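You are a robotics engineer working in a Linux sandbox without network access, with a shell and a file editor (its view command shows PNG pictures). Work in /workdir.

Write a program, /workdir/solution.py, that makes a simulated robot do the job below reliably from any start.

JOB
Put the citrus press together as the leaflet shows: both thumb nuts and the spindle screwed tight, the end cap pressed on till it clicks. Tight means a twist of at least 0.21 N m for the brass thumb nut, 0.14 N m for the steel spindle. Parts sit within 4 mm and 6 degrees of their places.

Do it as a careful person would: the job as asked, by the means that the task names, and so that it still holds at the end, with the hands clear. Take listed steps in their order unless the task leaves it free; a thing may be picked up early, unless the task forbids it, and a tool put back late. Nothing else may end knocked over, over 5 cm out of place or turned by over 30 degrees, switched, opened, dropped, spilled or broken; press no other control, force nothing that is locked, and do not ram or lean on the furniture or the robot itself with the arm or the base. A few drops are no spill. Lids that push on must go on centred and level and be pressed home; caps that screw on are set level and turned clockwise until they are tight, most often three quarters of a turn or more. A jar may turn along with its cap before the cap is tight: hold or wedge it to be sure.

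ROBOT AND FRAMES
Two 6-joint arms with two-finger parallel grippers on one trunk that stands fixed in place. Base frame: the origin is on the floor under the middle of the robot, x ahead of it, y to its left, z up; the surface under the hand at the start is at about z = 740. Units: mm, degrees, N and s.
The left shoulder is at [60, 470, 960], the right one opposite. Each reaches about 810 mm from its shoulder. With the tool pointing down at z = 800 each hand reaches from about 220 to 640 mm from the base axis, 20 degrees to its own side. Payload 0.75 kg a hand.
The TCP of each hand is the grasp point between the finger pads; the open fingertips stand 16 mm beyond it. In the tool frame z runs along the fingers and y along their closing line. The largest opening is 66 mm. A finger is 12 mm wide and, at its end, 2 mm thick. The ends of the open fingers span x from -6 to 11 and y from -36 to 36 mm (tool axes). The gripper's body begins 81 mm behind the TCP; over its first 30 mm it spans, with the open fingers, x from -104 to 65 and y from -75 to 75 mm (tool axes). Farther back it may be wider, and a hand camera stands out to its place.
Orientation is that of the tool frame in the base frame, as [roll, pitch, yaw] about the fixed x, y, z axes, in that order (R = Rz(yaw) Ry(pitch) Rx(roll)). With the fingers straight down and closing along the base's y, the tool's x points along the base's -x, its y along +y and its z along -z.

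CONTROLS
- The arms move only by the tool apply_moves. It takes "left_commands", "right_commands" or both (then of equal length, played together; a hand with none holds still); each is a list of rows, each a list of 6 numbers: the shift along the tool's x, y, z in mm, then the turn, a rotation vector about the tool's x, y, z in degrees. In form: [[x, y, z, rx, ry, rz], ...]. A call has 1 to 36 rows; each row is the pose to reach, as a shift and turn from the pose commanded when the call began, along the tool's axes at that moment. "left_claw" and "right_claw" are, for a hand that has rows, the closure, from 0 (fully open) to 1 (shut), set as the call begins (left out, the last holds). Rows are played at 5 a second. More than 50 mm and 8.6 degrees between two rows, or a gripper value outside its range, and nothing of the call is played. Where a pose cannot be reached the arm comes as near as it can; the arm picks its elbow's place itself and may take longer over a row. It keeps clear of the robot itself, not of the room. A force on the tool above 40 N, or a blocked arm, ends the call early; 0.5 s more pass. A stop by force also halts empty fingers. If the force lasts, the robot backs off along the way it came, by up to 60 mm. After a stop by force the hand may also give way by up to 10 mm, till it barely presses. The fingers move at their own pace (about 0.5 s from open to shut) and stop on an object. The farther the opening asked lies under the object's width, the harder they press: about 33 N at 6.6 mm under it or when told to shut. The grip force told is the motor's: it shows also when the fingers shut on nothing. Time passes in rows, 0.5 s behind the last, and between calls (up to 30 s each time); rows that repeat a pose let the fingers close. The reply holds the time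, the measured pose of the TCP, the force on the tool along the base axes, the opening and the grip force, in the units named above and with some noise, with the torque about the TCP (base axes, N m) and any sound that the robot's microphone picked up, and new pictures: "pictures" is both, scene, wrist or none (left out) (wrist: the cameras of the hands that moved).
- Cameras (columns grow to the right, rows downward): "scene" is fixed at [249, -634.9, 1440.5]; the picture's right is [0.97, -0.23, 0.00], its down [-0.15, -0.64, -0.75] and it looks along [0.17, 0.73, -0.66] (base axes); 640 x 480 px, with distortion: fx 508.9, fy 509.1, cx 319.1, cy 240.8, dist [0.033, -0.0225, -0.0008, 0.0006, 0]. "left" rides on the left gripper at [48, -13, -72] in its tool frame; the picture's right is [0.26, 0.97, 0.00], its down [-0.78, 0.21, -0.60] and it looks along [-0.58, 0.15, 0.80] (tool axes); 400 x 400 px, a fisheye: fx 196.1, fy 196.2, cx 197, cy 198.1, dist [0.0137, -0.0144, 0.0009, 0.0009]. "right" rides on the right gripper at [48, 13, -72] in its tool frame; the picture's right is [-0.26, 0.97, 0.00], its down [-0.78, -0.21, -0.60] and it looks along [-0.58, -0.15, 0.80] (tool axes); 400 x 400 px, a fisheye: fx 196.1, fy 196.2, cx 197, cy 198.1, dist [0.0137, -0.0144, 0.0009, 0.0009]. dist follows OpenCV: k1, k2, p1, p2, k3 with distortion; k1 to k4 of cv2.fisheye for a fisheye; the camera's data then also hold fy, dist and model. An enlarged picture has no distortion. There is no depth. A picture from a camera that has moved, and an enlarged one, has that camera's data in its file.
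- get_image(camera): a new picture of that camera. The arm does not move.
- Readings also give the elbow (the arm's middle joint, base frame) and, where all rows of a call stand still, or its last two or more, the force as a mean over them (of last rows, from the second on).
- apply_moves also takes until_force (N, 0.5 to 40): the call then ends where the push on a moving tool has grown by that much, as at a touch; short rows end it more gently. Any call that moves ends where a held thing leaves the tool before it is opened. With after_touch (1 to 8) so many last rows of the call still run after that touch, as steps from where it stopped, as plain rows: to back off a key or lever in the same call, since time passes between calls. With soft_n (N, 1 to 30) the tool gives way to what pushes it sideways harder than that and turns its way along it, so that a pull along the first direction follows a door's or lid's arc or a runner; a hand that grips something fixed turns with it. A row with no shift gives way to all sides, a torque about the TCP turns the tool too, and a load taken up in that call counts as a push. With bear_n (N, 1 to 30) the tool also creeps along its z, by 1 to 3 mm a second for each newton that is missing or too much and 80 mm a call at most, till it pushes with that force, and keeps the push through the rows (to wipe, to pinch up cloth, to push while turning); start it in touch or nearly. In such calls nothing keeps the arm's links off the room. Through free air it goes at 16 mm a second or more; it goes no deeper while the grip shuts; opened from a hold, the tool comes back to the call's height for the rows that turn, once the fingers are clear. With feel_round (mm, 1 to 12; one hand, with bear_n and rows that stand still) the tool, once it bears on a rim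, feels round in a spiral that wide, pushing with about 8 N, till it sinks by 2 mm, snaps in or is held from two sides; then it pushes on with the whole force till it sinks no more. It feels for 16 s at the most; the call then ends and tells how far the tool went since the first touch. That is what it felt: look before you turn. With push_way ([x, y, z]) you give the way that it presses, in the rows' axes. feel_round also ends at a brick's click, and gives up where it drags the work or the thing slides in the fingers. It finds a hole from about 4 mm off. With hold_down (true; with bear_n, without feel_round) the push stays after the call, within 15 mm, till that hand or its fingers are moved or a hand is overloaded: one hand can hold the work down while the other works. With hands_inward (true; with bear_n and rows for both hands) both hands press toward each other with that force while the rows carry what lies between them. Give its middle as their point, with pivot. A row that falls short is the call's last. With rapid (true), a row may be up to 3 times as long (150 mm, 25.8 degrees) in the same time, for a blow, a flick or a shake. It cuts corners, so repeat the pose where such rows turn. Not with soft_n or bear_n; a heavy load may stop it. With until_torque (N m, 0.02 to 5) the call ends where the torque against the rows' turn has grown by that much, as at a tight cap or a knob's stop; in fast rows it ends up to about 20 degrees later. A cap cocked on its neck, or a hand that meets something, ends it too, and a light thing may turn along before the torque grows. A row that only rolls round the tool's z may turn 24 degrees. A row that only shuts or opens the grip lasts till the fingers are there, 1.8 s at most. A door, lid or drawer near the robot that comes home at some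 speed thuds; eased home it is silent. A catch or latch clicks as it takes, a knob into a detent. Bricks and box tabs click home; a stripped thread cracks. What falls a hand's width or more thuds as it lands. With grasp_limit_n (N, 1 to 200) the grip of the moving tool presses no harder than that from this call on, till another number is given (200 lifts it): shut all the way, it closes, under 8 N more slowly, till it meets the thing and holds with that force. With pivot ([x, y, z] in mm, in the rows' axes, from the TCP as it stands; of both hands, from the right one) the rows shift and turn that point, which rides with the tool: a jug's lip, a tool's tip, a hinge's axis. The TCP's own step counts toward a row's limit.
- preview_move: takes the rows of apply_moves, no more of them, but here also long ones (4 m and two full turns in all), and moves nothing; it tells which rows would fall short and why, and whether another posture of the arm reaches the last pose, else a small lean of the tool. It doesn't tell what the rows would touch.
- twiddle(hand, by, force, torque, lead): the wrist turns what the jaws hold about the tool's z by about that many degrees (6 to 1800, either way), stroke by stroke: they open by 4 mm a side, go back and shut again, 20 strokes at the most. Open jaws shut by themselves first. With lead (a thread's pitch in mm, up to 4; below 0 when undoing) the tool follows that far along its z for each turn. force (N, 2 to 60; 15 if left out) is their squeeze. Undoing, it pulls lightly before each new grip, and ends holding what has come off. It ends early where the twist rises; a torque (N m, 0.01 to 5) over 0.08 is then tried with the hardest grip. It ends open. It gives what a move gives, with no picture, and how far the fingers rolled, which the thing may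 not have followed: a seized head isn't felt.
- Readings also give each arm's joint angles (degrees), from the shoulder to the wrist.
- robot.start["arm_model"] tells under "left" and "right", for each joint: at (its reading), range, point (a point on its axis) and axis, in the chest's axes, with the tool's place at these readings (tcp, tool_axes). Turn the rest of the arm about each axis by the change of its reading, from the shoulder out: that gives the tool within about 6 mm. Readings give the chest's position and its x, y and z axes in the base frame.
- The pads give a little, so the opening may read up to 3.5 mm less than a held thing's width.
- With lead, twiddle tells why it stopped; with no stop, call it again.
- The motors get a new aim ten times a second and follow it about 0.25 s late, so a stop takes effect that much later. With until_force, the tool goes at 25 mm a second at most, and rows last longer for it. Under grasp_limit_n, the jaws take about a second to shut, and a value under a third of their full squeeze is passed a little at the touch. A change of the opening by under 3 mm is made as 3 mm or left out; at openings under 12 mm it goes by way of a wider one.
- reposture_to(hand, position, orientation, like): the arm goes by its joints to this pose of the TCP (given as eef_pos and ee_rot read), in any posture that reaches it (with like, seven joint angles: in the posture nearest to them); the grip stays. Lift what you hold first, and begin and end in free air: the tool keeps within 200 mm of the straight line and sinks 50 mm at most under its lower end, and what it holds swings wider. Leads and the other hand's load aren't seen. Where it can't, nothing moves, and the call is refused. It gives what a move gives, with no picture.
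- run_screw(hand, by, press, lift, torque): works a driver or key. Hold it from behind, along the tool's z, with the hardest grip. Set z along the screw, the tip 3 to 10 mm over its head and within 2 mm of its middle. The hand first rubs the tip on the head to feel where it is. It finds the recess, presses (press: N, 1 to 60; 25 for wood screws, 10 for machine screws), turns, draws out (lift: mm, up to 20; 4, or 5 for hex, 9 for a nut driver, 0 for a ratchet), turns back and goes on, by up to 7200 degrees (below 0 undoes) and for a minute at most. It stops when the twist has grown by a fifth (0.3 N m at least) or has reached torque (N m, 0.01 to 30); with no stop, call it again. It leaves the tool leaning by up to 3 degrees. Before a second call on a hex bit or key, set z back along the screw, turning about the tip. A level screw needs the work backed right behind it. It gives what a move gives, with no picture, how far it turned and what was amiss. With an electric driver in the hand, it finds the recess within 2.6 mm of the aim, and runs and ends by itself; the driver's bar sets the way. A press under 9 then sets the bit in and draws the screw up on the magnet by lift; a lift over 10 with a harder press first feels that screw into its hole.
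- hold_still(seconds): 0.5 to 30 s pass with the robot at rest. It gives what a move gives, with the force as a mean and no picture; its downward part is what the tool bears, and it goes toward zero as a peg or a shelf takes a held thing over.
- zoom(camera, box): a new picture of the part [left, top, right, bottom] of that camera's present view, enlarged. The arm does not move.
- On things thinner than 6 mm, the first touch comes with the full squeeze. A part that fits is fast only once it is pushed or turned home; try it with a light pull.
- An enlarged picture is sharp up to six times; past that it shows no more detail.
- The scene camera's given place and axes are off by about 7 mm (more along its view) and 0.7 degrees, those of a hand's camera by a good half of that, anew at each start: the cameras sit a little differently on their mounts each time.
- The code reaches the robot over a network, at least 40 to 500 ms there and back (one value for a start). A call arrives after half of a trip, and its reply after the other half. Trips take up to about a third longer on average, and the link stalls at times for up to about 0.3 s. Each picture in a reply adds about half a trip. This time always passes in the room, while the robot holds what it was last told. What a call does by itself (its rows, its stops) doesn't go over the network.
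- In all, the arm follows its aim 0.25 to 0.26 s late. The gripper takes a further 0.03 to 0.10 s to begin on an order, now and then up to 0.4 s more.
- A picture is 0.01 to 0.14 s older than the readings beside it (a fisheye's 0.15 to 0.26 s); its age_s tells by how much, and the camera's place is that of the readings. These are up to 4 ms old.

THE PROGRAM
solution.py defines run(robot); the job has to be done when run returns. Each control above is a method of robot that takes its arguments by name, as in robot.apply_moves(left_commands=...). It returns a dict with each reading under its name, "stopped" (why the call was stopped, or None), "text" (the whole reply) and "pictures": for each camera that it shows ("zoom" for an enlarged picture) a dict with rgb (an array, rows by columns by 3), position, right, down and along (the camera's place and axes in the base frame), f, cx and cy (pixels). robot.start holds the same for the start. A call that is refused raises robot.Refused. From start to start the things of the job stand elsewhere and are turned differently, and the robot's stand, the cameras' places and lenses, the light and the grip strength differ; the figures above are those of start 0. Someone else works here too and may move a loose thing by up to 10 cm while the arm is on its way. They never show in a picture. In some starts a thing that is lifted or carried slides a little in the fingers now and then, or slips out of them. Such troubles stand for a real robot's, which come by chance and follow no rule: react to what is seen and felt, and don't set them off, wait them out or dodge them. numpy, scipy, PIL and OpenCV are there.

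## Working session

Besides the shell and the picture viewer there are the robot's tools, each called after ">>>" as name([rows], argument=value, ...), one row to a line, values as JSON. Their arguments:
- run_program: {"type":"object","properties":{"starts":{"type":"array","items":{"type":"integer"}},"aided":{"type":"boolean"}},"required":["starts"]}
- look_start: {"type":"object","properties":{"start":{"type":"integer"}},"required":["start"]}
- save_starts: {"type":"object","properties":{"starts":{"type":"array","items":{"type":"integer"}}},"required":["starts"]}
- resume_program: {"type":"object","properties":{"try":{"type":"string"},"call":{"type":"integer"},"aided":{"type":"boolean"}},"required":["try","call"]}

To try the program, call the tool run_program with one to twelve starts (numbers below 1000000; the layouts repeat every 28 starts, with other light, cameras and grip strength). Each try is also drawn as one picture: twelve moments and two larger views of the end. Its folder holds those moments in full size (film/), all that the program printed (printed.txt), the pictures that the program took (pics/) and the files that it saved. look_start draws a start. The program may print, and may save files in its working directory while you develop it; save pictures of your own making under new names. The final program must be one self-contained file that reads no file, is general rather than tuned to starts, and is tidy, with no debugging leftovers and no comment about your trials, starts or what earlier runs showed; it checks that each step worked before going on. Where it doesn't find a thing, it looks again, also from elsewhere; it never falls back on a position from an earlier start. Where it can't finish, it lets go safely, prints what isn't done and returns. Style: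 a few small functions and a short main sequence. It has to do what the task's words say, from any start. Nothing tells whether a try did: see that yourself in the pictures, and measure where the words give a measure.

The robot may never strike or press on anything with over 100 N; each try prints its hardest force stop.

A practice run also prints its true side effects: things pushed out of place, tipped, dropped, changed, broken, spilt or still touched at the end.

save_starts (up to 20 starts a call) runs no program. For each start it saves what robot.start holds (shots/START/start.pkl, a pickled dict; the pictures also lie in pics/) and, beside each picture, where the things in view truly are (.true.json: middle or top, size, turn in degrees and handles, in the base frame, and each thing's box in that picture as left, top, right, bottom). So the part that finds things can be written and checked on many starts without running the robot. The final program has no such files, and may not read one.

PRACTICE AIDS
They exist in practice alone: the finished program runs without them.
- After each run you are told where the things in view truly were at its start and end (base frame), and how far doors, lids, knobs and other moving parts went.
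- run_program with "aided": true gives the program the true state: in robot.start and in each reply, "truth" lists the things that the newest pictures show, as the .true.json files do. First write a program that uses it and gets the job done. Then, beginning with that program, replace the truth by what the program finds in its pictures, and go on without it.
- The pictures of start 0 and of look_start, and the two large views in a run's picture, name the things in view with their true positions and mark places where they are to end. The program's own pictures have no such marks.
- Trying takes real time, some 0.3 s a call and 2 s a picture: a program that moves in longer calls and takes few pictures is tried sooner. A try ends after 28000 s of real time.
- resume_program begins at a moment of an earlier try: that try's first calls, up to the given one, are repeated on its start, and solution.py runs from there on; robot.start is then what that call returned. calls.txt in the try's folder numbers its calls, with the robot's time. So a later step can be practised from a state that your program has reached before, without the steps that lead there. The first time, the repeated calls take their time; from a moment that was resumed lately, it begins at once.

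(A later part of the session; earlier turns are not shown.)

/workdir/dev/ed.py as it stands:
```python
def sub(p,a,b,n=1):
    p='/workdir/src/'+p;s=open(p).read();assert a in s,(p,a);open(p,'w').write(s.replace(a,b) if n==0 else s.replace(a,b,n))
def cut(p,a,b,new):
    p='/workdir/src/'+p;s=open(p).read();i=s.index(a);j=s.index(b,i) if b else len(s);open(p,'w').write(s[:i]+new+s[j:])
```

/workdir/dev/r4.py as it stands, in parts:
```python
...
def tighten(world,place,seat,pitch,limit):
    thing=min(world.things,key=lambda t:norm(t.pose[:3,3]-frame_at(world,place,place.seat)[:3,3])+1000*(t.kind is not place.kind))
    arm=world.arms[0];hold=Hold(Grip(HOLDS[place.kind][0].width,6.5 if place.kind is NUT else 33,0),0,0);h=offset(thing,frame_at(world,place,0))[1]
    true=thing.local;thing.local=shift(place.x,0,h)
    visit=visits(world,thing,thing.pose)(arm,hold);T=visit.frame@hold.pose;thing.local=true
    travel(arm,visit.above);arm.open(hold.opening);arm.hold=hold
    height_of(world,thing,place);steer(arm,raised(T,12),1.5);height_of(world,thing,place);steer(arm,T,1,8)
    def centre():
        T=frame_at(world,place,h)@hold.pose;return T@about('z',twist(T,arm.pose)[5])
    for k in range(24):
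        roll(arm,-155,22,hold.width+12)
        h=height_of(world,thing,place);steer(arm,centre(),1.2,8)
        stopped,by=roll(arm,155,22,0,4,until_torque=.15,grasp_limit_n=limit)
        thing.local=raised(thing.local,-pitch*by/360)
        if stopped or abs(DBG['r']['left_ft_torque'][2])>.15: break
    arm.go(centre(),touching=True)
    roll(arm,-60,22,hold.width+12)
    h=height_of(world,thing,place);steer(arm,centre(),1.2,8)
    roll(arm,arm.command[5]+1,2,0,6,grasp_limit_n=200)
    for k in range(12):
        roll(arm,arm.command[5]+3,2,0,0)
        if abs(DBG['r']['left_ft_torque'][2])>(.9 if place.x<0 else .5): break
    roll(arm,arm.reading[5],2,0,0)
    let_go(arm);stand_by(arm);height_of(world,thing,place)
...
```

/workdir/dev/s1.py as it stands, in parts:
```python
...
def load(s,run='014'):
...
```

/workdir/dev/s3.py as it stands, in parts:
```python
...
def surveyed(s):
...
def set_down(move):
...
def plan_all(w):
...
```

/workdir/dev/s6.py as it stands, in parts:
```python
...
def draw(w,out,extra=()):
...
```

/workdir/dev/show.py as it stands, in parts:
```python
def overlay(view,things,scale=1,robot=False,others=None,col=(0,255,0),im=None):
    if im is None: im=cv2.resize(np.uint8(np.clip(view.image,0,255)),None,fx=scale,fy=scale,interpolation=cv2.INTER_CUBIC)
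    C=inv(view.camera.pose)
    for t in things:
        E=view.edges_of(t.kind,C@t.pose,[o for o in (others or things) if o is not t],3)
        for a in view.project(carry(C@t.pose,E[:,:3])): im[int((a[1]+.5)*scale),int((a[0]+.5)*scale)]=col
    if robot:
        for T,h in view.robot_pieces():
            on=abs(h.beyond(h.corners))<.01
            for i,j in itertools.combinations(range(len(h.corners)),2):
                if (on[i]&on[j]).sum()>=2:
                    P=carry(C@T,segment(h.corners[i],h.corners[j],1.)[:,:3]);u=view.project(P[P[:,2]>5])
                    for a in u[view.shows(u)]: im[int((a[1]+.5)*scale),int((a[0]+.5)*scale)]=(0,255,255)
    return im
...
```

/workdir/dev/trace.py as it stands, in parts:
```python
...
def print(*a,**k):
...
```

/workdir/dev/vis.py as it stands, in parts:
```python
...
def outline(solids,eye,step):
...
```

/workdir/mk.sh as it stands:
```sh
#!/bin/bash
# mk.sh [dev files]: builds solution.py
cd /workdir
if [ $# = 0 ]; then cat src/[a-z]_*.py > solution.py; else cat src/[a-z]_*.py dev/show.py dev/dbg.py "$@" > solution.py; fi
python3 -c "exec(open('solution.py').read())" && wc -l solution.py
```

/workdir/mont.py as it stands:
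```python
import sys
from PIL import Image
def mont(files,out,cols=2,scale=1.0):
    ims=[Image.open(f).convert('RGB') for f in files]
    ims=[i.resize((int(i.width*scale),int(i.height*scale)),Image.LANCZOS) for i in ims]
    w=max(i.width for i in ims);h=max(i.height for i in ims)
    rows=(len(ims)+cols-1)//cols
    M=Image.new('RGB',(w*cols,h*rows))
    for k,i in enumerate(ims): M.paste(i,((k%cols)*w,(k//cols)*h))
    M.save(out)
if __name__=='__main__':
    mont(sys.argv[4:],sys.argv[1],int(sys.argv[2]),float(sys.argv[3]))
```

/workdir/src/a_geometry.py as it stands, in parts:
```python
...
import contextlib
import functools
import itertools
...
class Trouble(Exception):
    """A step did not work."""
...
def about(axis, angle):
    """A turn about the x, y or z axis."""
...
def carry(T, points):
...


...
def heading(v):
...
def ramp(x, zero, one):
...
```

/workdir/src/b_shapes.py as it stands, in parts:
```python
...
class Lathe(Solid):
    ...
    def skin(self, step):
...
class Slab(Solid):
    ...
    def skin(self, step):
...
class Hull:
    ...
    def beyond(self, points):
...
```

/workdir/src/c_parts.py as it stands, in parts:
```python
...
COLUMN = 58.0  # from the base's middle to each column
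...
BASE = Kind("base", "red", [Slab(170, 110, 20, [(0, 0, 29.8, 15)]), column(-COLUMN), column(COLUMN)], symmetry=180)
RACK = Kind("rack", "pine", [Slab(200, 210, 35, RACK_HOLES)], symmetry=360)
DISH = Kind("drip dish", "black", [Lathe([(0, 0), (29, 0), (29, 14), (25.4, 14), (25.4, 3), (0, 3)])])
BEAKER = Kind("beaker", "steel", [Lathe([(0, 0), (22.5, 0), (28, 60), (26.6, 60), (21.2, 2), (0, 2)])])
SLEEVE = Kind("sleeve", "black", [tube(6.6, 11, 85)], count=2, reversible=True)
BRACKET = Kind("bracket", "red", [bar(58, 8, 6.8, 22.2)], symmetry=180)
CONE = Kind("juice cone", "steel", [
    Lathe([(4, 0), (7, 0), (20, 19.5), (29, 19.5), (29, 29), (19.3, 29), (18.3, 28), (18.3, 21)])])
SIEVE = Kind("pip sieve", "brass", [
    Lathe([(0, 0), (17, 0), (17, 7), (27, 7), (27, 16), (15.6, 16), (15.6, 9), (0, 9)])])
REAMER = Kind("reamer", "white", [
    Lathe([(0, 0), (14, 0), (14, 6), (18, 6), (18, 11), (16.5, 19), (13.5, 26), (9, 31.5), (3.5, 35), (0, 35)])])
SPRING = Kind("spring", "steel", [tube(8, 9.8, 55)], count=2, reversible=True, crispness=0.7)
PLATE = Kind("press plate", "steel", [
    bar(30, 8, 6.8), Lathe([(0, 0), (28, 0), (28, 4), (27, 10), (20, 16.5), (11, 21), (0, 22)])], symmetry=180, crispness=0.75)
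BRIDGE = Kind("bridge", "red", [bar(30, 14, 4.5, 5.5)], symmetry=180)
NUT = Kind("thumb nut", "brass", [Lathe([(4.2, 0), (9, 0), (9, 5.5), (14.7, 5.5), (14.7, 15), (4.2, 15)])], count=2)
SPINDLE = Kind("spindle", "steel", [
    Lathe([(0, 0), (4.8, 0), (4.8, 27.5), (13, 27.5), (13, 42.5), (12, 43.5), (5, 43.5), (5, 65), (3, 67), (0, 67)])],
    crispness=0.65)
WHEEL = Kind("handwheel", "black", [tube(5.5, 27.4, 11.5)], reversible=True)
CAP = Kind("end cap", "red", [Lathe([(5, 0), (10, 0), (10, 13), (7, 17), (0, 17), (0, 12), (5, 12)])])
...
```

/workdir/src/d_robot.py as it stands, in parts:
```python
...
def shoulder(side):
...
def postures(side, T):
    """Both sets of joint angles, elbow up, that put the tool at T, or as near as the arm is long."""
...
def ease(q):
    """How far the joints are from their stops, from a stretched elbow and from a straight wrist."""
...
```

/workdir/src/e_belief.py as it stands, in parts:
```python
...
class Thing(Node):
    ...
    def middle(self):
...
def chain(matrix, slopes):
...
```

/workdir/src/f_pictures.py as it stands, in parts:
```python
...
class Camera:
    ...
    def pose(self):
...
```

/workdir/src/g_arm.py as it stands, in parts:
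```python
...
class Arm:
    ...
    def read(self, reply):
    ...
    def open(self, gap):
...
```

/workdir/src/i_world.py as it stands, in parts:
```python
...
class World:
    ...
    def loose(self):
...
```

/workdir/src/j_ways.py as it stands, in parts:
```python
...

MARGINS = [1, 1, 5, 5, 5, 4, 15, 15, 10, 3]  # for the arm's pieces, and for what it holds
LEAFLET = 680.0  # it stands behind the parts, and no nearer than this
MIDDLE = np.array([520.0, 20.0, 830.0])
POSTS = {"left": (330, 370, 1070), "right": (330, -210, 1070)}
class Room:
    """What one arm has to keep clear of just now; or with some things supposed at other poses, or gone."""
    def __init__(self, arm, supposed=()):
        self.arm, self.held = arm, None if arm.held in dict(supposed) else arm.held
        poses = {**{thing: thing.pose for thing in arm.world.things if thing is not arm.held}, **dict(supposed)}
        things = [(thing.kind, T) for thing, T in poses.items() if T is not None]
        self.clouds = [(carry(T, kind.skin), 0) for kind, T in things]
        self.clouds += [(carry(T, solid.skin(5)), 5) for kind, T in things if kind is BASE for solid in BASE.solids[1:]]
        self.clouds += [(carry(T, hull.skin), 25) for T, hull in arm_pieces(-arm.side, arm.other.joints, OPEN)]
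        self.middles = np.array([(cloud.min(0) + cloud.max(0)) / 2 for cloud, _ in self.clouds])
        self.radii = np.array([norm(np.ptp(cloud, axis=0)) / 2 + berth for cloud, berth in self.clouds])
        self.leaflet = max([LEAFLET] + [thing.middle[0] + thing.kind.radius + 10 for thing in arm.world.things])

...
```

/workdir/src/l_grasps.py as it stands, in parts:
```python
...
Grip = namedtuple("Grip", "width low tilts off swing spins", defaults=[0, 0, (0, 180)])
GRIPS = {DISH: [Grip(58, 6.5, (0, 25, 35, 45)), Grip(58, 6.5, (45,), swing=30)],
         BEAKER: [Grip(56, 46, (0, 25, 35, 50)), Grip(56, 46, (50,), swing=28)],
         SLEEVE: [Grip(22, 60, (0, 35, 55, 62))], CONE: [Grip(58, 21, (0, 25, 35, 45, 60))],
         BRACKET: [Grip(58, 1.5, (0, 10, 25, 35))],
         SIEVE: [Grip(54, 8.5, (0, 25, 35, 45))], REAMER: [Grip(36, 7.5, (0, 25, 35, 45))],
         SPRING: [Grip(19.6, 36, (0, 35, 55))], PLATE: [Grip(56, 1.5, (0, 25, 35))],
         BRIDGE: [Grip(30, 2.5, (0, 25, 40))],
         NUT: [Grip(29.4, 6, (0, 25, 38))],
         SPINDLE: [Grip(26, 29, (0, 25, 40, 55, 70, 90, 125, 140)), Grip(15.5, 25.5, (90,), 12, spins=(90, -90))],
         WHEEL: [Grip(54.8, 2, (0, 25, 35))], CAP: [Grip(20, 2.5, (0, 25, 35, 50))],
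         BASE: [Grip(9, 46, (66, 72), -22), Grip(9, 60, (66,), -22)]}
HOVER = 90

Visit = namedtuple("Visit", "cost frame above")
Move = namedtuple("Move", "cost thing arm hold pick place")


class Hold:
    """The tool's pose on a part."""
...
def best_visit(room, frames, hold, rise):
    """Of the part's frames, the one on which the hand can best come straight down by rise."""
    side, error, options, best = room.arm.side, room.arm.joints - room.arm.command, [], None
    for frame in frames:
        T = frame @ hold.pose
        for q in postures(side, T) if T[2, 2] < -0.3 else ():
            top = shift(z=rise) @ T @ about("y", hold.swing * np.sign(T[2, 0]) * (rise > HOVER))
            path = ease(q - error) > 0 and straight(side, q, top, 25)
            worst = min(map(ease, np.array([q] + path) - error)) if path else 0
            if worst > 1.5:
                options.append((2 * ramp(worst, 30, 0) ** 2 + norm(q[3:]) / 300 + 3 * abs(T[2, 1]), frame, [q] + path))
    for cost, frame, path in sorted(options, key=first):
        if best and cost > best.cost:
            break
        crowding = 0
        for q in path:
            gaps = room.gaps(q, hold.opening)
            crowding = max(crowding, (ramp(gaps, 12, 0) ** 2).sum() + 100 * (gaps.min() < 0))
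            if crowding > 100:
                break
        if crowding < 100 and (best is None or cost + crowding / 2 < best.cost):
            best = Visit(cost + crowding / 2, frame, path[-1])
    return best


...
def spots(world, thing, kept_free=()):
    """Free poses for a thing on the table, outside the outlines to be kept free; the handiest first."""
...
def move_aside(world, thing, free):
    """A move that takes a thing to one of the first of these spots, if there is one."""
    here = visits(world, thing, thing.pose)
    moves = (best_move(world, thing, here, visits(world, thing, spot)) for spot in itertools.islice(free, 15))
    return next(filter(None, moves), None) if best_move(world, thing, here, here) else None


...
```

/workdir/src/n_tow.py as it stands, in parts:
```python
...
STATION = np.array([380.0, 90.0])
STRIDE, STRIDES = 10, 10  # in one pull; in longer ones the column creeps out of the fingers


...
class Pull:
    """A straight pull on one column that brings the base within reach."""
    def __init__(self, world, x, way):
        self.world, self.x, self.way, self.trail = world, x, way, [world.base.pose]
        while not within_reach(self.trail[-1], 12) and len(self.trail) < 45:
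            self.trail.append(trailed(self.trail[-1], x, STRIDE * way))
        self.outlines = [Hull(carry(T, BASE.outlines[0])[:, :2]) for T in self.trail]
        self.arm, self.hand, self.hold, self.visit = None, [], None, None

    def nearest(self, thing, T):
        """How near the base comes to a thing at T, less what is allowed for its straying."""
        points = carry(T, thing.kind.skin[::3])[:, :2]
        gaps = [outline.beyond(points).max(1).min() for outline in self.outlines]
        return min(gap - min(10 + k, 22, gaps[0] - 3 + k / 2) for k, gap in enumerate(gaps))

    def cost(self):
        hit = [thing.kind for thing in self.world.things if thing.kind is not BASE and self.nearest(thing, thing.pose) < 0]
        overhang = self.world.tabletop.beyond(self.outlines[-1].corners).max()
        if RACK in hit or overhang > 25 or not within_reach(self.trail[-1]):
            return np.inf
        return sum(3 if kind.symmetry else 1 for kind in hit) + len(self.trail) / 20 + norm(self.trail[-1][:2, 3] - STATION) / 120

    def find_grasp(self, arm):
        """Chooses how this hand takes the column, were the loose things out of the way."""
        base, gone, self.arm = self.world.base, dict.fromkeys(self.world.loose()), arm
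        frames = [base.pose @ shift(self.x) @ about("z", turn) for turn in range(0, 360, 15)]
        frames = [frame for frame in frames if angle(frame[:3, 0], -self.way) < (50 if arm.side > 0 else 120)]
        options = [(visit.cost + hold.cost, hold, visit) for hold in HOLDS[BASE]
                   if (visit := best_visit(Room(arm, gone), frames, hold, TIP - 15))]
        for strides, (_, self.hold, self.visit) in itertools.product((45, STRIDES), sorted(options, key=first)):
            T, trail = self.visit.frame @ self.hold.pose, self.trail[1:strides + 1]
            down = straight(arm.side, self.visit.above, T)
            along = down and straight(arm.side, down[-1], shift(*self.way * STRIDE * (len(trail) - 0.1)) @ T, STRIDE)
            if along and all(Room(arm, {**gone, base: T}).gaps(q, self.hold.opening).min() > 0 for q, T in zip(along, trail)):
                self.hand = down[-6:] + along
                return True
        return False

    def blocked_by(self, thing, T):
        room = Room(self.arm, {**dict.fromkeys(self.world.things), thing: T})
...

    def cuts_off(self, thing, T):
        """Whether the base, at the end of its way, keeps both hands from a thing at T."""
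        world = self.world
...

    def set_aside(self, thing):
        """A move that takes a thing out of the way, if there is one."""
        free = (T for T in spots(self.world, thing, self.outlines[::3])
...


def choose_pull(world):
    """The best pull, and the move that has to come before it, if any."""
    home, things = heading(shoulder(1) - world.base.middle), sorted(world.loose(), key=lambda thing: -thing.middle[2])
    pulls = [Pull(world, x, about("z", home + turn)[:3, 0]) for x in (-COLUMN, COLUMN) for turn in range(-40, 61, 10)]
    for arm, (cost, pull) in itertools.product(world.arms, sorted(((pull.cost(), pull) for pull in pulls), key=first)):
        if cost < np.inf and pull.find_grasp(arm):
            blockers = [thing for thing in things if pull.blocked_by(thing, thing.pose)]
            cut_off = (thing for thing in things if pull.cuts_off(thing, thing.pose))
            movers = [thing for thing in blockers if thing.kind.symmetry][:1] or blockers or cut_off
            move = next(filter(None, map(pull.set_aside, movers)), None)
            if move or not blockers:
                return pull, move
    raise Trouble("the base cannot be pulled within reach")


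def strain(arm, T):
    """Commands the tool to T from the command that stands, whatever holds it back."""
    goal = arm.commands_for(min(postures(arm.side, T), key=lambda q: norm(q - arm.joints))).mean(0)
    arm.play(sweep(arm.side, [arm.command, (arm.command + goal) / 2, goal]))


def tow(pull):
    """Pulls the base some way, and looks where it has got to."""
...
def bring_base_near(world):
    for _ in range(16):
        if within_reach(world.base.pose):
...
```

```bash
cd /workdir; cat /tmp/a.txt | tail -22 | cut -c1-330; python3 - <<'E'
import sys;sys.path.insert(0,'dev')
from ed import *
cut('n_tow.py','def choose_pull','def strain','''def choose_pull(world):
    """The best pull, and the move that has to come before it, if any."""
    home, things = heading(shoulder(1) - world.base.middle), sorted(world.loose(), key=lambda thing: -thing.middle[2])
    pulls = [Pull(world, x, about("z", home + turn)[:3, 0]) for x in (-COLUMN, COLUMN) for turn in range(-40, 66, 7)]
    pulls, makeshifts = sorted(((pull.cost(), pull) for pull in pulls), key=first), []
    for arm, (cost, pull) in itertools.product(world.arms, pulls):
        if cost < np.inf and pull.find_grasp(arm):
            blockers = [thing for thing in things if pull.blocked_by(thing, thing.pose)]
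            movers = [thing for thing in blockers if thing.kind.symmetry][:1] or blockers
            move = next(filter(None, map(pull.set_aside, movers)), None)
            if move or not blockers:
                rescues = [pull.set_aside(thing) for thing in things
                           if thing not in blockers and pull.cuts_off(thing, thing.pose)]
                if all(rescues):
                    return pull, move or next(iter(rescues), None)
                makeshifts.append((copy.copy(pull), move or next(filter(None, rescues), None)))
    if not makeshifts:
        raise Trouble("the base cannot be pulled within reach")
    return makeshifts[0]


''')
sub('a_geometry.py','import functools','import copy\nimport functools')
E
cat > /tmp/a.py <<'E'
exec(open('/workdir/dev/s6.py').read().split("if __name__=='__main__':\n  for s in map(int,sys.argv[1:]):\n    w=surveyed(s);print('==',s);plan_all(w);draw")[0])
w=surveyed(11);home=heading(shoulder(1)-w.base.middle)
draw(w,'/tmp/p0.png')
p,m=choose_pull(w);print(p.x,heading(p.way),p.cost(),[t.kind.name for t in w.loose() if p.blocked_by(t,t.pose)]);set_down(m)
draw(w,'/tmp/p1.png',[(BASE,T) for T in p.trail[::5]])
for x in(-COLUMN,COLUMN):
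  for turn in range(-40,66,7):
    p=Pull(w,x,about('z',home+turn)[:3,0]);c=p.cost()
    if c<99:
      for a in w.arms:
        if p.find_grasp(a):
          B=[t for t in w.loose() if p.blocked_by(t,t.pose)]
          print(x,round(home+turn),len(p.trail),'%.1f'%c,a.name,[(t.kind.name[-5:],len(spots(w,t,p.outlines[::3])),bool(p.set_aside(t))) for t in B])
E
python3 /tmp/a.py & python3 dev/s3.py 3 | cut -c1-330; wait; python3 mont.py /tmp/m.png 2 0.7 /tmp/p0.png /tmp/p1.png
```

```text
   tow left -58.0 -178 13 66 -> [406. 112.] 5
   tow left -58.0 -176 3 66 -> [387. 110.] 5
   31 s
TROUBLE the spring cannot be got to its place
dish:l45(5.5) beak:l50(4.3) slee:l62(3.0) slee:r62(3.8) brac:l10(3.2) cone:r60(5.4) siev:r45(5.0) ream:r45(4.2) spri:r35(2.3) 58 s
== 4 [565. -75. 858.] []
   aside press plate l [389. 234.] [300. -60.] 4.2 25
   aside bridge l [294. 254.] [345. 315.] 2.3 0
   aside bracket l [480. 218.] [540. 300.] 3.5 0
   aside spring l [545.  21.] [285. 105.] 2.4 35
   aside end cap l [371. 127.] [525. 210.] 2.5 0
   aside thumb nut l [438.  92.] [285. 165.] 1.6 0
   aside thumb nut r [383. -19.] [375. -45.] 2.1 0
   aside handwheel l [353.  54.] [585. 225.] 4.0 25
   tow left -58.0 113 34 66 -> [522. -14.] -23
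   aside thumb nut l [285. 165.] [285. 240.] 1.3 0
   tow left -58.0 124 23 66 -> [459.  56.] -39
   aside thumb nut l [285. 240.] [465. 225.] 1.3 0
   tow left -58.0 124 13 72 -> [397. 132.] -47
   tow left 58.0 -175 3 66 -> [382. 134.] -53
   53 s
dish:l45(6.0) beak:l50(4.2) slee:r55(3.8) slee:r62(3.4) brac:l10(3.6) cone:r60(5.2) siev:r45(5.0) ream:r45(4.5) spri:l0(1.8) spri:r55(3.1) plat:l0(3.5) brid:l0(1.5) nut:l0(1.2) nut:l25(2.1) spin:r70(3.3) hand:l25(2.8) cap:l0(2.4) 91 s
== 3 [603. 124. 858.] []
   aside sleeve l [386.  65.] [525. 240.] 0.8 0
   aside spring l [450.  86.] [315. 180.] 0.9 0
   aside spindle l [455.  22.] [423.5 450. ] 4.5 90
   aside end cap l [374. 170.] [375. 195.] 2.1 0
   aside handwheel l [442. 205.] [435. 210.] 2.8 0
   tow left -58.0 -175 25 66 -> [506. 109.] 12
   tow left -58.0 -175 15 66 -> [407.  97.] 9
   tow left 58.0 177 4 66 -> [377.  96.] 11
   53 s
dish:l45(5.7) beak:l50(4.3) slee:l62(2.9) slee:r55(3.7) brac:l10(3.2) cone:l45(5.4) siev:r45(4.8) ream:r45(4.1) spri:l0(2.0) spri:l55(4.5) plat:l0(2.4) brid:l0(1.7) nut:l25(1.8) nut:l38(3.2) spin:l40(3.3) hand:l0(2.2) cap:l25(3.1) 97 s
58.0 137.12802570488893 14.422190653892054 ['bridge', 'bracket', 'drip dish', 'thumb nut', 'press plate', 'beaker']
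   aside press plate l [425. 187.] [375. -30.] 4.3 25
-58.0 116 45 12.6 right [('ridge', 0, False), ('acket', 0, False), (' dish', 3, True), ('b nut', 13, True), ('eaker', 5, True)]
-58.0 123 44 12.1 right [('ridge', 0, False), ('acket', 3, True), (' dish', 3, True), ('b nut', 17, True), ('eaker', 6, True)]
58.0 123 35 12.0 left [('ridge', 3, True), ('acket', 3, False), (' dish', 5, True), ('b nut', 18, True), ('eaker', 6, True)]
58.0 123 35 12.0 right [('ridge', 3, True), ('acket', 3, False), (' dish', 5, True), ('b nut', 18, True), ('eaker', 6, True)]
58.0 130 35 11.7 left [('ridge', 2, False), ('acket', 8, True), (' dish', 4, True), ('b nut', 16, True), ('eaker', 8, True)]
58.0 130 35 11.7 right [('ridge', 2, False), ('acket', 8, True), (' dish', 4, True), ('b nut', 16, True), ('eaker', 8, True)]
58.0 137 35 11.4 left [('ridge', 2, False), ('acket', 25, True), (' dish', 6, True), ('b nut', 22, True), ('eaker', 10, True)]
58.0 137 35 11.4 right [('ridge', 2, False), ('acket', 25, True), (' dish', 6, True), ('b nut', 22, True), ('eaker', 10, True)]
```

View /tmp/m.png

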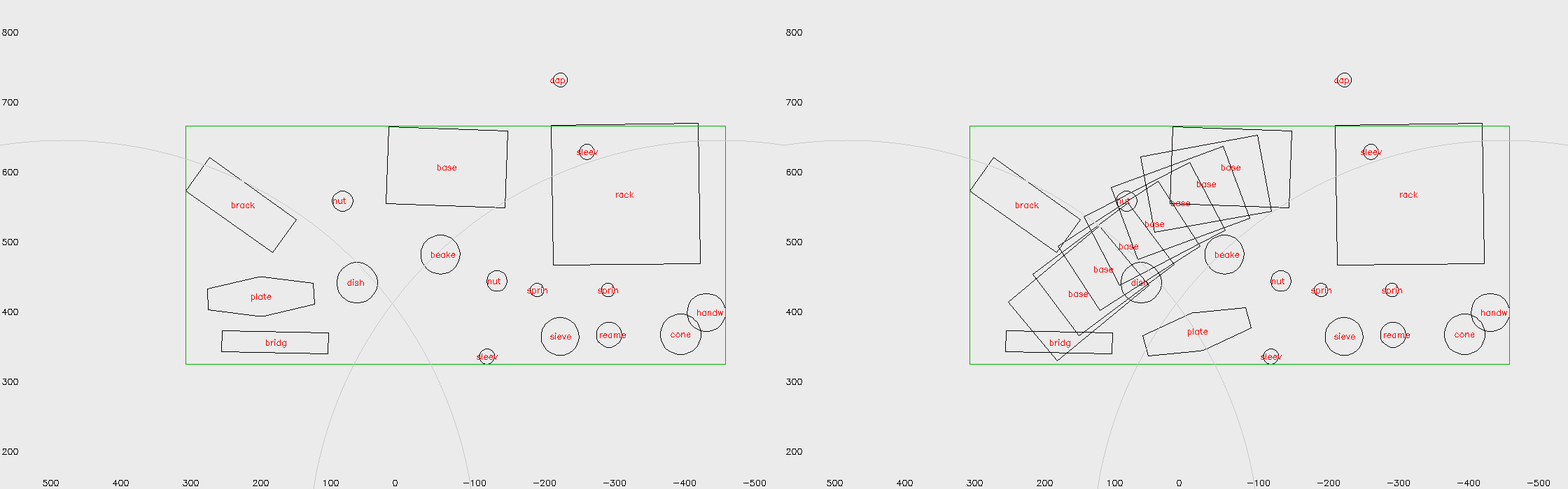

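```bash
cd /workdir; python3 - <<'E'
import sys;sys.path.insert(0,'dev')
from ed import *
cut('n_tow.py','    def nearest','    def cost','''    def nearest(self, thing, T, strides=FARTHEST):
        """How near the base comes to a thing at T, less what is allowed for its straying."""
        points = carry(T, thing.kind.skin[::3])[:, :2]
        gaps = [outline.beyond(points).max(1).min() for outline in self.outlines[:strides + 2]]
        return min(gap - min(10 + k, 22, gaps[0] - 3 + k / 2) for k, gap in enumerate(gaps))

''')
sub('n_tow.py','len(self.trail) < 45','len(self.trail) < FARTHEST')
sub('n_tow.py','product((45, STRIDES)','product((FARTHEST, STRIDES)')
sub('n_tow.py','STRIDE, STRIDES = 10, 10  # in one pull; in longer ones the column creeps out of the fingers\n','STRIDE, FARTHEST = 10, 45  # in mm, and in strides\nSTRIDES = 10  # in one pull; in longer ones the column creeps out of the fingers\n')
cut('n_tow.py','    def blocked_by','    def cuts_off','''    def blocked_by(self, thing, T, strides=FARTHEST):
        room = Room(self.arm, {**dict.fromkeys(self.world.things), thing: T})
        return self.nearest(thing, T, strides) < 0 or any(
            room.gaps(q, self.hold.opening).min() < 3 for q in self.hand[:strides + 7])

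''')
cut('n_tow.py','    def set_aside','def strain','''    def set_aside(self, thing, strides=FARTHEST):
        """A move that takes a thing out of the way of so many strides, if there is one."""
        free = (T for T in spots(self.world, thing, self.outlines[:strides + 2:3])
                if not self.blocked_by(thing, T, strides) and not self.cuts_off(thing, T))
        return move_aside(self.world, thing, free)

    def clearing(self):
        """The move that has to come before the pull, if any; and whether things are left that block
        its first strides, or that it cuts off."""
        things = sorted(self.world.loose(), key=lambda thing: (not thing.kind.symmetry, -thing.middle[2]))
        blockers = [thing for thing in things if self.blocked_by(thing, thing.pose)]
        urgent = [thing for thing in blockers if self.blocked_by(thing, thing.pose, STRIDES)]
        rescues = [self.set_aside(thing) for thing in things if thing not in blockers and self.cuts_off(thing, thing.pose)]
        moves = itertools.chain(map(self.set_aside, blockers), (self.set_aside(thing, STRIDES) for thing in urgent), rescues)
        move = next(filter(None, moves), None)
        return move, urgent and not move, not all(rescues)


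def choose_pull(world):
    """The best pull, and the move that has to come before it, if any."""
    home = heading(shoulder(1) - world.base.middle)
    pulls = [Pull(world, x, about("z", home + turn)[:3, 0]) for x in (-COLUMN, COLUMN) for turn in range(-40, 66, 7)]
    pulls, makeshift = sorted(((pull.cost(), pull) for pull in pulls), key=first), None
    for arm, (cost, pull) in itertools.product(world.arms, pulls):
        if cost < np.inf and pull.find_grasp(arm):
            move, blocked, cuts_off = pull.clearing()
            if not blocked and not cuts_off:
                return pull, move
            makeshift = makeshift or not blocked and (copy.copy(pull), move)
    if not makeshift:
        raise Trouble("the base cannot be pulled within reach")
    return makeshift


''')
sub('n_tow.py','range(16)','range(24)')
sub('l_grasps.py','islice(free, 15)','islice(free, 40)')
E
(timeout 570 python3 dev/s3.py 5 17 > /tmp/a.txt 2>&1 &) ; timeout 570 python3 dev/s3.py 11 4 > /tmp/b.txt 2>&1; sleep 5; cat /tmp/a.txt /tmp/b.txt | cut -c1-420
```

```text
== 5 [480. -46. 857.] []
   aside press plate l [392. 190.] [ 285. -135.] 5.2 25
   aside bracket l [520. 143.] [525. 195.] 4.2 10
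   aside thumb nut l [379.  28.] [330. 270.] 1.7 0
   aside thumb nut l [645.  78.] [330.  60.] 4.2 38
   tow left 58.0 117 23 66 -> [446.  45.] 104
   aside thumb nut l [330. 270.] [285. 270.] 1.3 0
   tow left 58.0 120 13 72 -> [403. 133.] 112
   54 s
dish:l45(5.7) beak:r50(5.9) slee:r55(3.2) slee:r62(4.7) brac:l10(3.6) cone:r60(7.0) siev:l45(5.2) >ream:r0(1.2) ream:l35(4.3) spri:r55(2.9) spri:r55(4.3) plat:l25(4.8) brid:l0(1.7) nut:l25(2.1) nut:l0(1.1) spin:r55(3.0) hand:l0(2.3) cap:l0(2.1) 118 s
== 17 [479.  68. 857.] []
   aside handwheel l [310.  26.] [390. 405.] 2.8 0
   tow left -58.0 173 20 66 -> [413.  70.] 55
   aside thumb nut l [319. 130.] [270. 180.] 1.3 0
   tow left -58.0 147 7 66 -> [377.  87.] 34
   96 s
dish:l45(6.3) beak:l50(4.5) slee:r62(3.1) slee:l62(4.9) brac:l10(3.2) >cap:l25(3.6) >nut:l0(1.4) >spri:r0(0.6) >cone:r60(5.7) cone:l0(4.4) >siev:r0(1.4) siev:l0(2.8) >ream:r0(1.3) ream:l0(2.7) spri:r35(2.2) spri:l35(2.9) plat:l0(3.4) brid:l0(1.7) nut:l0(1.2) nut:l0(1.3) spin:r70(3.3) hand:l0(2.1) cap:l0(2.1) 385 s
```

```bash
cd /workdir; cat > /tmp/a.py <<'E'
exec(open('/workdir/dev/s6.py').read().split("if __name__=='__main__':\n  for s in map(int,sys.argv[1:]):\n    w=surveyed(s);print('==',s);plan_all(w);draw")[0])
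w=surveyed(11)
_c=Pull.clearing
def clearing(p):
    t0=time.time();r=_c(p);print('  clearing',p.arm.name,p.x,round(heading(p.way)),r[0] and r[0].thing.kind.name,bool(r[1]),r[2],[t.kind.name for t in w.loose() if p.cuts_off(t,t.pose)] if r[2] else '','%.0f s'%(time.time()-t0),flush=True);return r
Pull.clearing=clearing
import cProfile,pstats
pr=cProfile.Profile();pr.enable();p,m=choose_pull(w);pr.disable()
pstats.Stats(pr).sort_stats('cumtime').print_stats(22)
E
timeout 400 python3 /tmp/a.py | cut -c1-150
```

```text
  clearing left 58.0 137 press plate False True ['bridge', 'end cap', 'press plate'] 7 s
  clearing left 58.0 130 press plate False True ['bridge', 'end cap', 'press plate'] 6 s
  clearing left 58.0 123 press plate False True ['end cap', 'press plate'] 6 s
  clearing right 58.0 137 press plate False True ['bridge', 'end cap', 'press plate'] 7 s
  clearing right 58.0 130 press plate False True ['bridge', 'end cap', 'press plate'] 6 s
  clearing right 58.0 123 press plate False True ['end cap', 'press plate'] 6 s
  clearing right -58.0 123 press plate False True ['bridge', 'end cap', 'press plate'] 6 s
  clearing right -58.0 116 press plate False True ['end cap', 'bracket', 'press plate'] 6 s
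         27463647 function calls (27347510 primitive calls) in 60.054 seconds

   Ordered by: cumulative time
   List reduced from 243 to 22 due to restriction <22>

   ncalls  tottime  percall  cumtime  percall filename:lineno(function)
        1    0.000    0.000   60.055   60.055 <string>:1717(choose_pull)
        8    0.006    0.001   51.102    6.388 /tmp/a.py:4(clearing)
     1744    0.014    0.000   44.521    0.026 <string>:1440(<lambda>)
     1804    0.719    0.000   43.517    0.024 <string>:1410(best_visit)
3207/3126    0.005    0.000   41.016    0.013 {built-in method builtins.any}
      216    0.004    0.000   39.999    0.185 <string>:1693(cuts_off)
     1688    0.006    0.000   39.705    0.024 <string>:1697(<genexpr>)
    18622    2.326    0.000   33.054    0.002 <string>:1194(gaps)
        8    0.005    0.001   25.280    3.160 <string>:1705(clearing)
  1546136   21.661    0.000   21.661    0.000 {method 'reduce' of 'numpy.ufunc' objects}
   522663    0.239    0.000   19.523    0.000 {method 'max' of 'numpy.ndarray' objects}
       16    0.001    0.000   10.061    0.629 <string>:1699(set_aside)
      820    0.113    0.000    8.299    0.010 <string>:1183(__init__)
       10    0.005    0.000    8.092    0.809 <string>:1672(find_grasp)
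    62001    1.328    0.000    7.643    0.000 <string>:380(postures)
  836/780    0.001    0.000    6.503    0.008 {built-in method builtins.next}
     1272    0.402    0.000    6.330    0.005 <string>:168(skin)
     5930    0.172    0.000    5.988    0.001 <string>:404(straight)
   333277    5.856    0.000    5.856    0.000 <string>:236(beyond)
   117024    1.411    0.000    5.754    0.000 <string>:133(circle)
      424    0.004    0.000    5.454    0.013 <string>:1437(<lambda>)
```

```bash
cd /workdir; cat > /tmp/a.py <<'E'
exec(open('/workdir/dev/s6.py').read().split("if __name__=='__main__':\n  for s in map(int,sys.argv[1:]):\n    w=surveyed(s);print('==',s);plan_all(w);draw")[0])
w=surveyed(11);cap=[t for t in w.things if t.kind is CAP][0];print(cap.middle,[t.middle for t in w.things if t.kind is RACK])
arm=w.arms[1];print(arm.joints-arm.command,arm.offsets.value);room=Room(arm,dict.fromkeys(w.loose()))
for low in(2.5,6):
 for tilt in range(28,56,4):
  out=[]
  for spin in(0,180):
    h=Hold(Grip(20,low,()),tilt,spin);best=[]
    for F in [cap.pose@about('z',a) for a in range(0,360,5)]:
        for q in postures(-1,F@h.pose):
            e=ease(q)
            if e>-3: best.append((round(min(e,room.gaps(q,36).min()),1),round(e,1),round(room.gaps(q,36).min(),1),round(heading(F[:2,0])),round(q[1]),round(q[2])))
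    out.append([float(x) for x in max(best,default=[])])
  print(low,tilt,out)
E
python3 /tmp/a.py; python3 - <<'E'
import json,numpy as np
for s in range(20):
    T={}
    for c in ['scene','left','right']:
        for t in json.load(open(f'/workdir/shots/{s}/pics/000_{c}.true.json'))['things']: T[(t['name'],tuple(t['centre']))]=t
    d=[(round(min(np.hypot(c[0]-60,c[1]-470),np.hypot(c[0]-60,c[1]+470))),n.split()[-1],round(c[0]),round(c[1])) for n,c in T]
    print(s,[x for x in sorted(d,reverse=True) if x[0]>665])
E
```

```text
[ 735.51 -240.63  748.45] [array([ 571.65, -333.93,  757.43])]
[ 0.96  1.13 -0.33 -2.12  1.26 -0.55] [ 0.51 -0.29 -0.   -1.99  0.58 -1.1 ]
2.5 28 [[], []]
2.5 32 [[], []]
2.5 36 [[-1.9, -0.7, -1.9, 25.0, 71.0, 35.0], [-5.6, -0.2, -5.6, 10.0, 70.0, 37.0]]
2.5 40 [[-6.1, 2.7, -6.1, 25.0, 67.0, 43.0], [-12.4, 3.2, -12.4, 15.0, 67.0, 45.0]]
2.5 44 [[-3.5, -2.4, -3.5, -10.0, 72.0, 35.0], [-15.1, -2.1, -15.1, -10.0, 72.0, 36.0]]
2.5 48 [[-6.9, -0.5, -6.9, -10.0, 70.0, 41.0], [-15.1, -0.6, -15.1, -10.0, 71.0, 42.0]]
2.5 52 [[-8.5, -2.6, -8.5, -15.0, 73.0, 39.0], [-13.2, -2.9, -13.2, -15.0, 73.0, 39.0]]
6 28 [[], []]
6 32 [[], []]
6 36 [[0.0, 0.1, 0.0, 20.0, 70.0, 36.0], [-3.4, -2.8, -3.4, 0.0, 73.0, 31.0]]
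6 40 [[-3.4, 3.1, -3.4, 25.0, 67.0, 44.0], [-9.4, -2.8, -9.4, 45.0, 73.0, 32.0]]
6 44 [[-1.9, -1.9, -0.5, -10.0, 72.0, 35.0], [-14.7, -1.6, -14.7, -10.0, 72.0, 37.0]]
6 48 [[-4.3, -0.0, -4.3, -10.0, 70.0, 41.0], [-15.1, -0.1, -15.1, -10.0, 70.0, 42.0]]
6 52 [[-7.8, 3.2, -7.8, -5.0, 67.0, 50.0], [-9.7, -2.3, -9.7, -15.0, 72.0, 40.0]]
0 [(693, 'sleeve', 606, 44), (669, 'nut', 621, 106)]
1 [(674, 'sleeve', 642, -131), (671, 'beaker', 708, 296)]
2 [(693, 'dish', 728, 284), (667, 'base', 533, 0)]
3 [(739, 'spring', 640, 12), (688, 'beaker', 745, 404), (686, 'nut', 712, 258)]
4 []
5 [(714, 'sleeve', 689, -133), (705, 'nut', 647, 80), (699, 'beaker', 595, -20)]
6 [(718, 'spring', 628, -30), (687, 'spring', 601, 47)]
7 []
8 [(712, 'sleeve', 614, -22), (708, 'beaker', 645, 71)]
9 [(721, 'beaker', 622, 19), (694, 'spring', 645, -97), (693, 'dish', 652, 109)]
10 []
11 [(674, 'base', 608, -78)]
12 [(666, 'sleeve', 546, 15)]
13 [(685, 'beaker', 607, -57)]
14 []
15 [(710, 'bracket', 610, 21)]
16 [(698, 'beaker', 585, -10)]
17 [(747, 'sleeve', 646, 7), (684, 'spring', 615, 70)]
18 [(708, 'dish', 664, 101)]
19 [(715, 'sleeve', 741, -252)]
```

```bash
cd /workdir; grep -n 'beyond(' src/*.py | cut -c1-170
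```

```text
src/b_shapes.py:117:    def beyond(self, points):
src/b_shapes.py:121:        near, far = self.beyond(points), self.beyond(eye)
src/h_search.py:80:    return Hull(carry(T, kind.skin[::2])[:, :2]).beyond(points).max(-1)
src/i_world.py:67:                if thing.kind.bounds.beyond(carry(inv(thing.pose), centre)).max() < 1.3 * radius]
src/j_ways.py:31:                     PLATFORM.beyond(corners).max(1).min()]
src/j_ways.py:34:                found.append(hull.beyond(carry(back, cloud)).max(1).min() - berth)
src/l_grasps.py:89:                   for other in world.things if other is not thing] + [hull.beyond(cells).max(1) for hull in kept_free], 0)
src/l_grasps.py:90:    room = np.where(world.tabletop.beyond(cells).max(1) < 0, room, 0).reshape(len(axes[0]), -1)
src/n_tow.py:34:        gaps = [outline.beyond(points).max(1).min() for outline in self.outlines[:strides + 2]]
src/n_tow.py:39:        overhang = self.world.tabletop.beyond(self.outlines[-1].corners).max()
```

```bash
cd /workdir; python3 - <<'E'
import sys;sys.path.insert(0,'dev')
from ed import *
cut('b_shapes.py','    def beyond(self','\n\ndef box','''    def heights(self, points):
        """How far the points lie over each face."""
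        return self.planes[:, :-1] @ np.atleast_2d(points).T + self.planes[:, -1:]

    def beyond(self, points):
        """How far, at least, each point lies outside."""
        return self.heights(points).max(0)

    def hides(self, points, eye):
        near, far = self.heights(points), self.heights(eye)
        crossing = near / np.where(abs(near - far) < 1e-9, 1e-9, near - far)
        enters = np.where(near > 0, np.where(far > 0, 2, crossing), 0).max(0)
        leaves = np.where((far > 0) & (near <= 0), crossing, 1).min(0)
        return (enters < leaves) & (far.max() > 3)
''')
sub('h_search.py','.beyond(points).max(-1)','.beyond(points)')
sub('i_world.py','centre)).max() <','centre)) <')
sub('j_ways.py','.max(1).min()','.min()',0)
sub('l_grasps.py','.beyond(cells).max(1)','.beyond(cells)',0)
sub('n_tow.py','.beyond(points).max(1).min()','.beyond(points).min()')
sub('j_ways.py','MARGINS = [1, 1, 5, 5, 5, 4, 15, 15, 10, 3]','MARGINS = [1, 1, 3, 3, 3, 2, 12, 12, 8, 3]')
sub('j_ways.py','''        self.clouds += [(carry(T, solid.skin(5)), 5) for kind, T in things if kind is BASE for solid in BASE.solids[1:]]
''','''        self.clouds += [(carry(T, skin), 5) for kind, T in things if kind is BASE for skin in COLUMN_SKINS]
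''')
sub('j_ways.py','MIDDLE = ','COLUMN_SKINS = [solid.skin(5) for solid in BASE.solids[1:]]\nMIDDLE = ')
sub('l_grasps.py','ramp(gaps, 12, 0)','ramp(gaps, 14, 0)')
sub('l_grasps.py','worst > 1.5','worst > 0.3')
cut('l_grasps.py','GRIPS = {','HOVER =','''GRIPS = {DISH: [Grip(58, 6.5, (0, 25, 35, 45)), Grip(58, 6.5, (45,), swing=30)],
         BEAKER: [Grip(56, 46, (0, 25, 35, 50, 60)), Grip(56, 46, (50,), swing=28)],
         SLEEVE: [Grip(22, 60, (0, 35, 55, 62))],
         BRACKET: [Grip(58, 1.5, (0, 10, 25, 35, 44))],
         CONE: [Grip(58, 21, (0, 25, 35, 45, 60))],
         SIEVE: [Grip(54, 8.5, (0, 25, 35, 45))],
         REAMER: [Grip(36, 7.5, (0, 25, 35, 45))],
         SPRING: [Grip(19.6, 36, (0, 35, 55))],
         PLATE: [Grip(56, 1.5, (0, 25, 35, 44))],
         BRIDGE: [Grip(30, 2.5, (0, 25, 35, 44))],
         NUT: [Grip(29.4, 6, (0, 25, 38, 48))],
         SPINDLE: [Grip(26, 29, (0, 25, 40, 55, 70, 90, 125, 140)), Grip(15.5, 25.5, (90,), 12, spins=(90, -90))],
         WHEEL: [Grip(54.8, 2, (0, 25, 35, 45))],
         CAP: [Grip(20, 2.5, (0, 25, 35, 48)), Grip(20, 6, (37,))],
         BASE: [Grip(9, 46, (66, 72), -22), Grip(9, 60, (66,), -22)]}
''')
E
sed -i 's/h.beyond(h.corners))<.01/h.heights(h.corners).T)<.01/' dev/show.py
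(timeout 500 python3 -u dev/s3.py 5 17 > /tmp/a.txt 2>&1 &) ; timeout 500 python3 -u dev/s3.py 11 4 > /tmp/b.txt 2>&1; sleep 5; cat /tmp/a.txt /tmp/b.txt | cut -c1-420
```

```text
== 5 [480. -46. 857.] []
   aside press plate l [392. 190.] [ 285. -135.] 5.4 25
   aside bracket l [520. 143.] [525. 195.] 4.4 10
   aside thumb nut l [379.  28.] [330. 270.] 2.0 0
   tow left 58.0 117 23 66 -> [446.  45.] 104
   aside thumb nut l [330. 270.] [330.  60.] 1.7 0
   tow left 58.0 120 13 72 -> [403. 133.] 112
   19 s
dish:l45(5.9) beak:r60(5.9) slee:r55(3.4) slee:r62(5.0) brac:l10(3.7) cone:r60(7.3) siev:l45(5.7) >ream:r0(1.5) ream:l35(4.8) spri:r55(3.2) spri:r55(4.6) plat:l25(4.8) brid:l0(1.9) nut:l25(2.4) nut:l48(4.4) spin:r55(3.2) hand:l0(2.5) cap:l0(2.4) 48 s
== 17 [479.  68. 857.] []
== 11 [611. -78. 857.] ['spindle']
   aside press plate l [425. 187.] [375. -30.] 4.5 25
   aside bracket l [556. 216.] [585. 225.] 4.9 10
   aside beaker r [486. -69.] [465. -90.] 2.0 25
   aside thumb nut l [562.  71.] [465. 270.] 3.3 25
   aside drip dish r [445.  50.] [ 390. -150.] 4.3 25
   tow left 58.0 137 35 72 -> [559.  -7.] 110
   aside bridge r [360. 167.] [ 570. -180.] 6.5 44
   aside thumb nut l [465. 270.] [345.  90.] 1.7 0
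   tow left 58.0 131 25 66 -> [503.  73.] 120
   tow left 58.0 140 15 72 -> [434. 142.] 130
   tow left -58.0 162 5 66 -> [403. 160.] 121
   34 s
Traceback (most recent call last):
  File "/workdir/dev/s3.py", line 31, in <module>
    w=surveyed(s);print('==',s,w.base.middle.round(),[k.name for k in missing(w)]);plan_all(w)
                                                                                   ~~~~~~~~^^^
  File "/workdir/dev/s3.py", line 19, in plan_all
    m,final=next_move(w,[t for t in w.loose() if t.kind is p.kind],goal)
            ~~~~~~~~~^^^^^^^^^^^^^^^^^^^^^^^^^^^^^^^^^^^^^^^^^^^^^^^^^^^
  File "<string>", line 1501, in next_move
IndexError: list index out of range
```

```bash
cd /workdir; sleep 100; cat /tmp/a.txt | tail -8 | cut -c1-400; cat > /tmp/a.py <<'E'
exec(open('/workdir/dev/s6.py').read().split("if __name__=='__main__':\n  for s in map(int,sys.argv[1:]):\n    w=surveyed(s);print('==',s);plan_all(w);draw")[0])
w=surveyed(17)
_c=Pull.clearing
def clearing(p):
    t0=time.time();r=_c(p);print('  clearing',p.arm.name,p.x,round(heading(p.way)),r[0] and r[0].thing.kind.name,bool(r[1]),r[2],[t.kind.name for t in w.loose() if p.cuts_off(t,t.pose)] if r[2] else '','%.0f s'%(time.time()-t0),flush=True);return r
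Pull.clearing=clearing
p,m=choose_pull(w)
E
timeout 100 python3 /tmp/a.py | cut -c1-150
```

```text
dish:l45(5.9) beak:r60(5.9) slee:r55(3.4) slee:r62(5.0) brac:l10(3.7) cone:r60(7.3) siev:l45(5.7) >ream:r0(1.5) ream:l35(4.8) spri:r55(3.2) spri:r55(4.6) plat:l25(4.8) brid:l0(1.9) nut:l25(2.4) nut:l48(4.4) spin:r55(3.2) hand:l0(2.5) cap:l0(2.4) 48 s
== 17 [479.  68. 857.] []
   aside handwheel l [310.  26.] [390. 405.] 3.0 0
   tow left -58.0 173 20 66 -> [413.  70.] 55
   aside thumb nut l [319. 130.] [270. 180.] 1.6 0
   tow left -58.0 147 7 66 -> [377.  87.] 34
   46 s
dish:l45(6.5) beak:l50(4.7) slee:r62(3.3) slee:l62(5.2) brac:l10(3.3) >cone:r60(6.9) cone:l0(3.5) >siev:l25(3.8) siev:l0(2.6) >ream:r0(1.5) ream:l0(3.0) spri:r35(2.5) spri:l35(3.2) plat:l0(3.5) brid:l0(1.9) nut:l0(1.5) nut:l0(1.6) spin:r70(3.6) hand:l0(2.2) cap:l37(3.1) 96 s
  clearing left -58.0 173 handwheel False False  21 s
```

```bash
cd /workdir; pkill -f dev/s3.py; ./mk.sh dev/trace.py; free -m; df -h /workdir | tail -1; du -sh runs
```

```text
2176 solution.py
               total        used        free      shared  buff/cache   available
Mem:            3984         362        3510          13         340        3622
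Swap:              0           0           0
/dev/vda        252G  3.9G   78G   5% /
1.8G	runs
```

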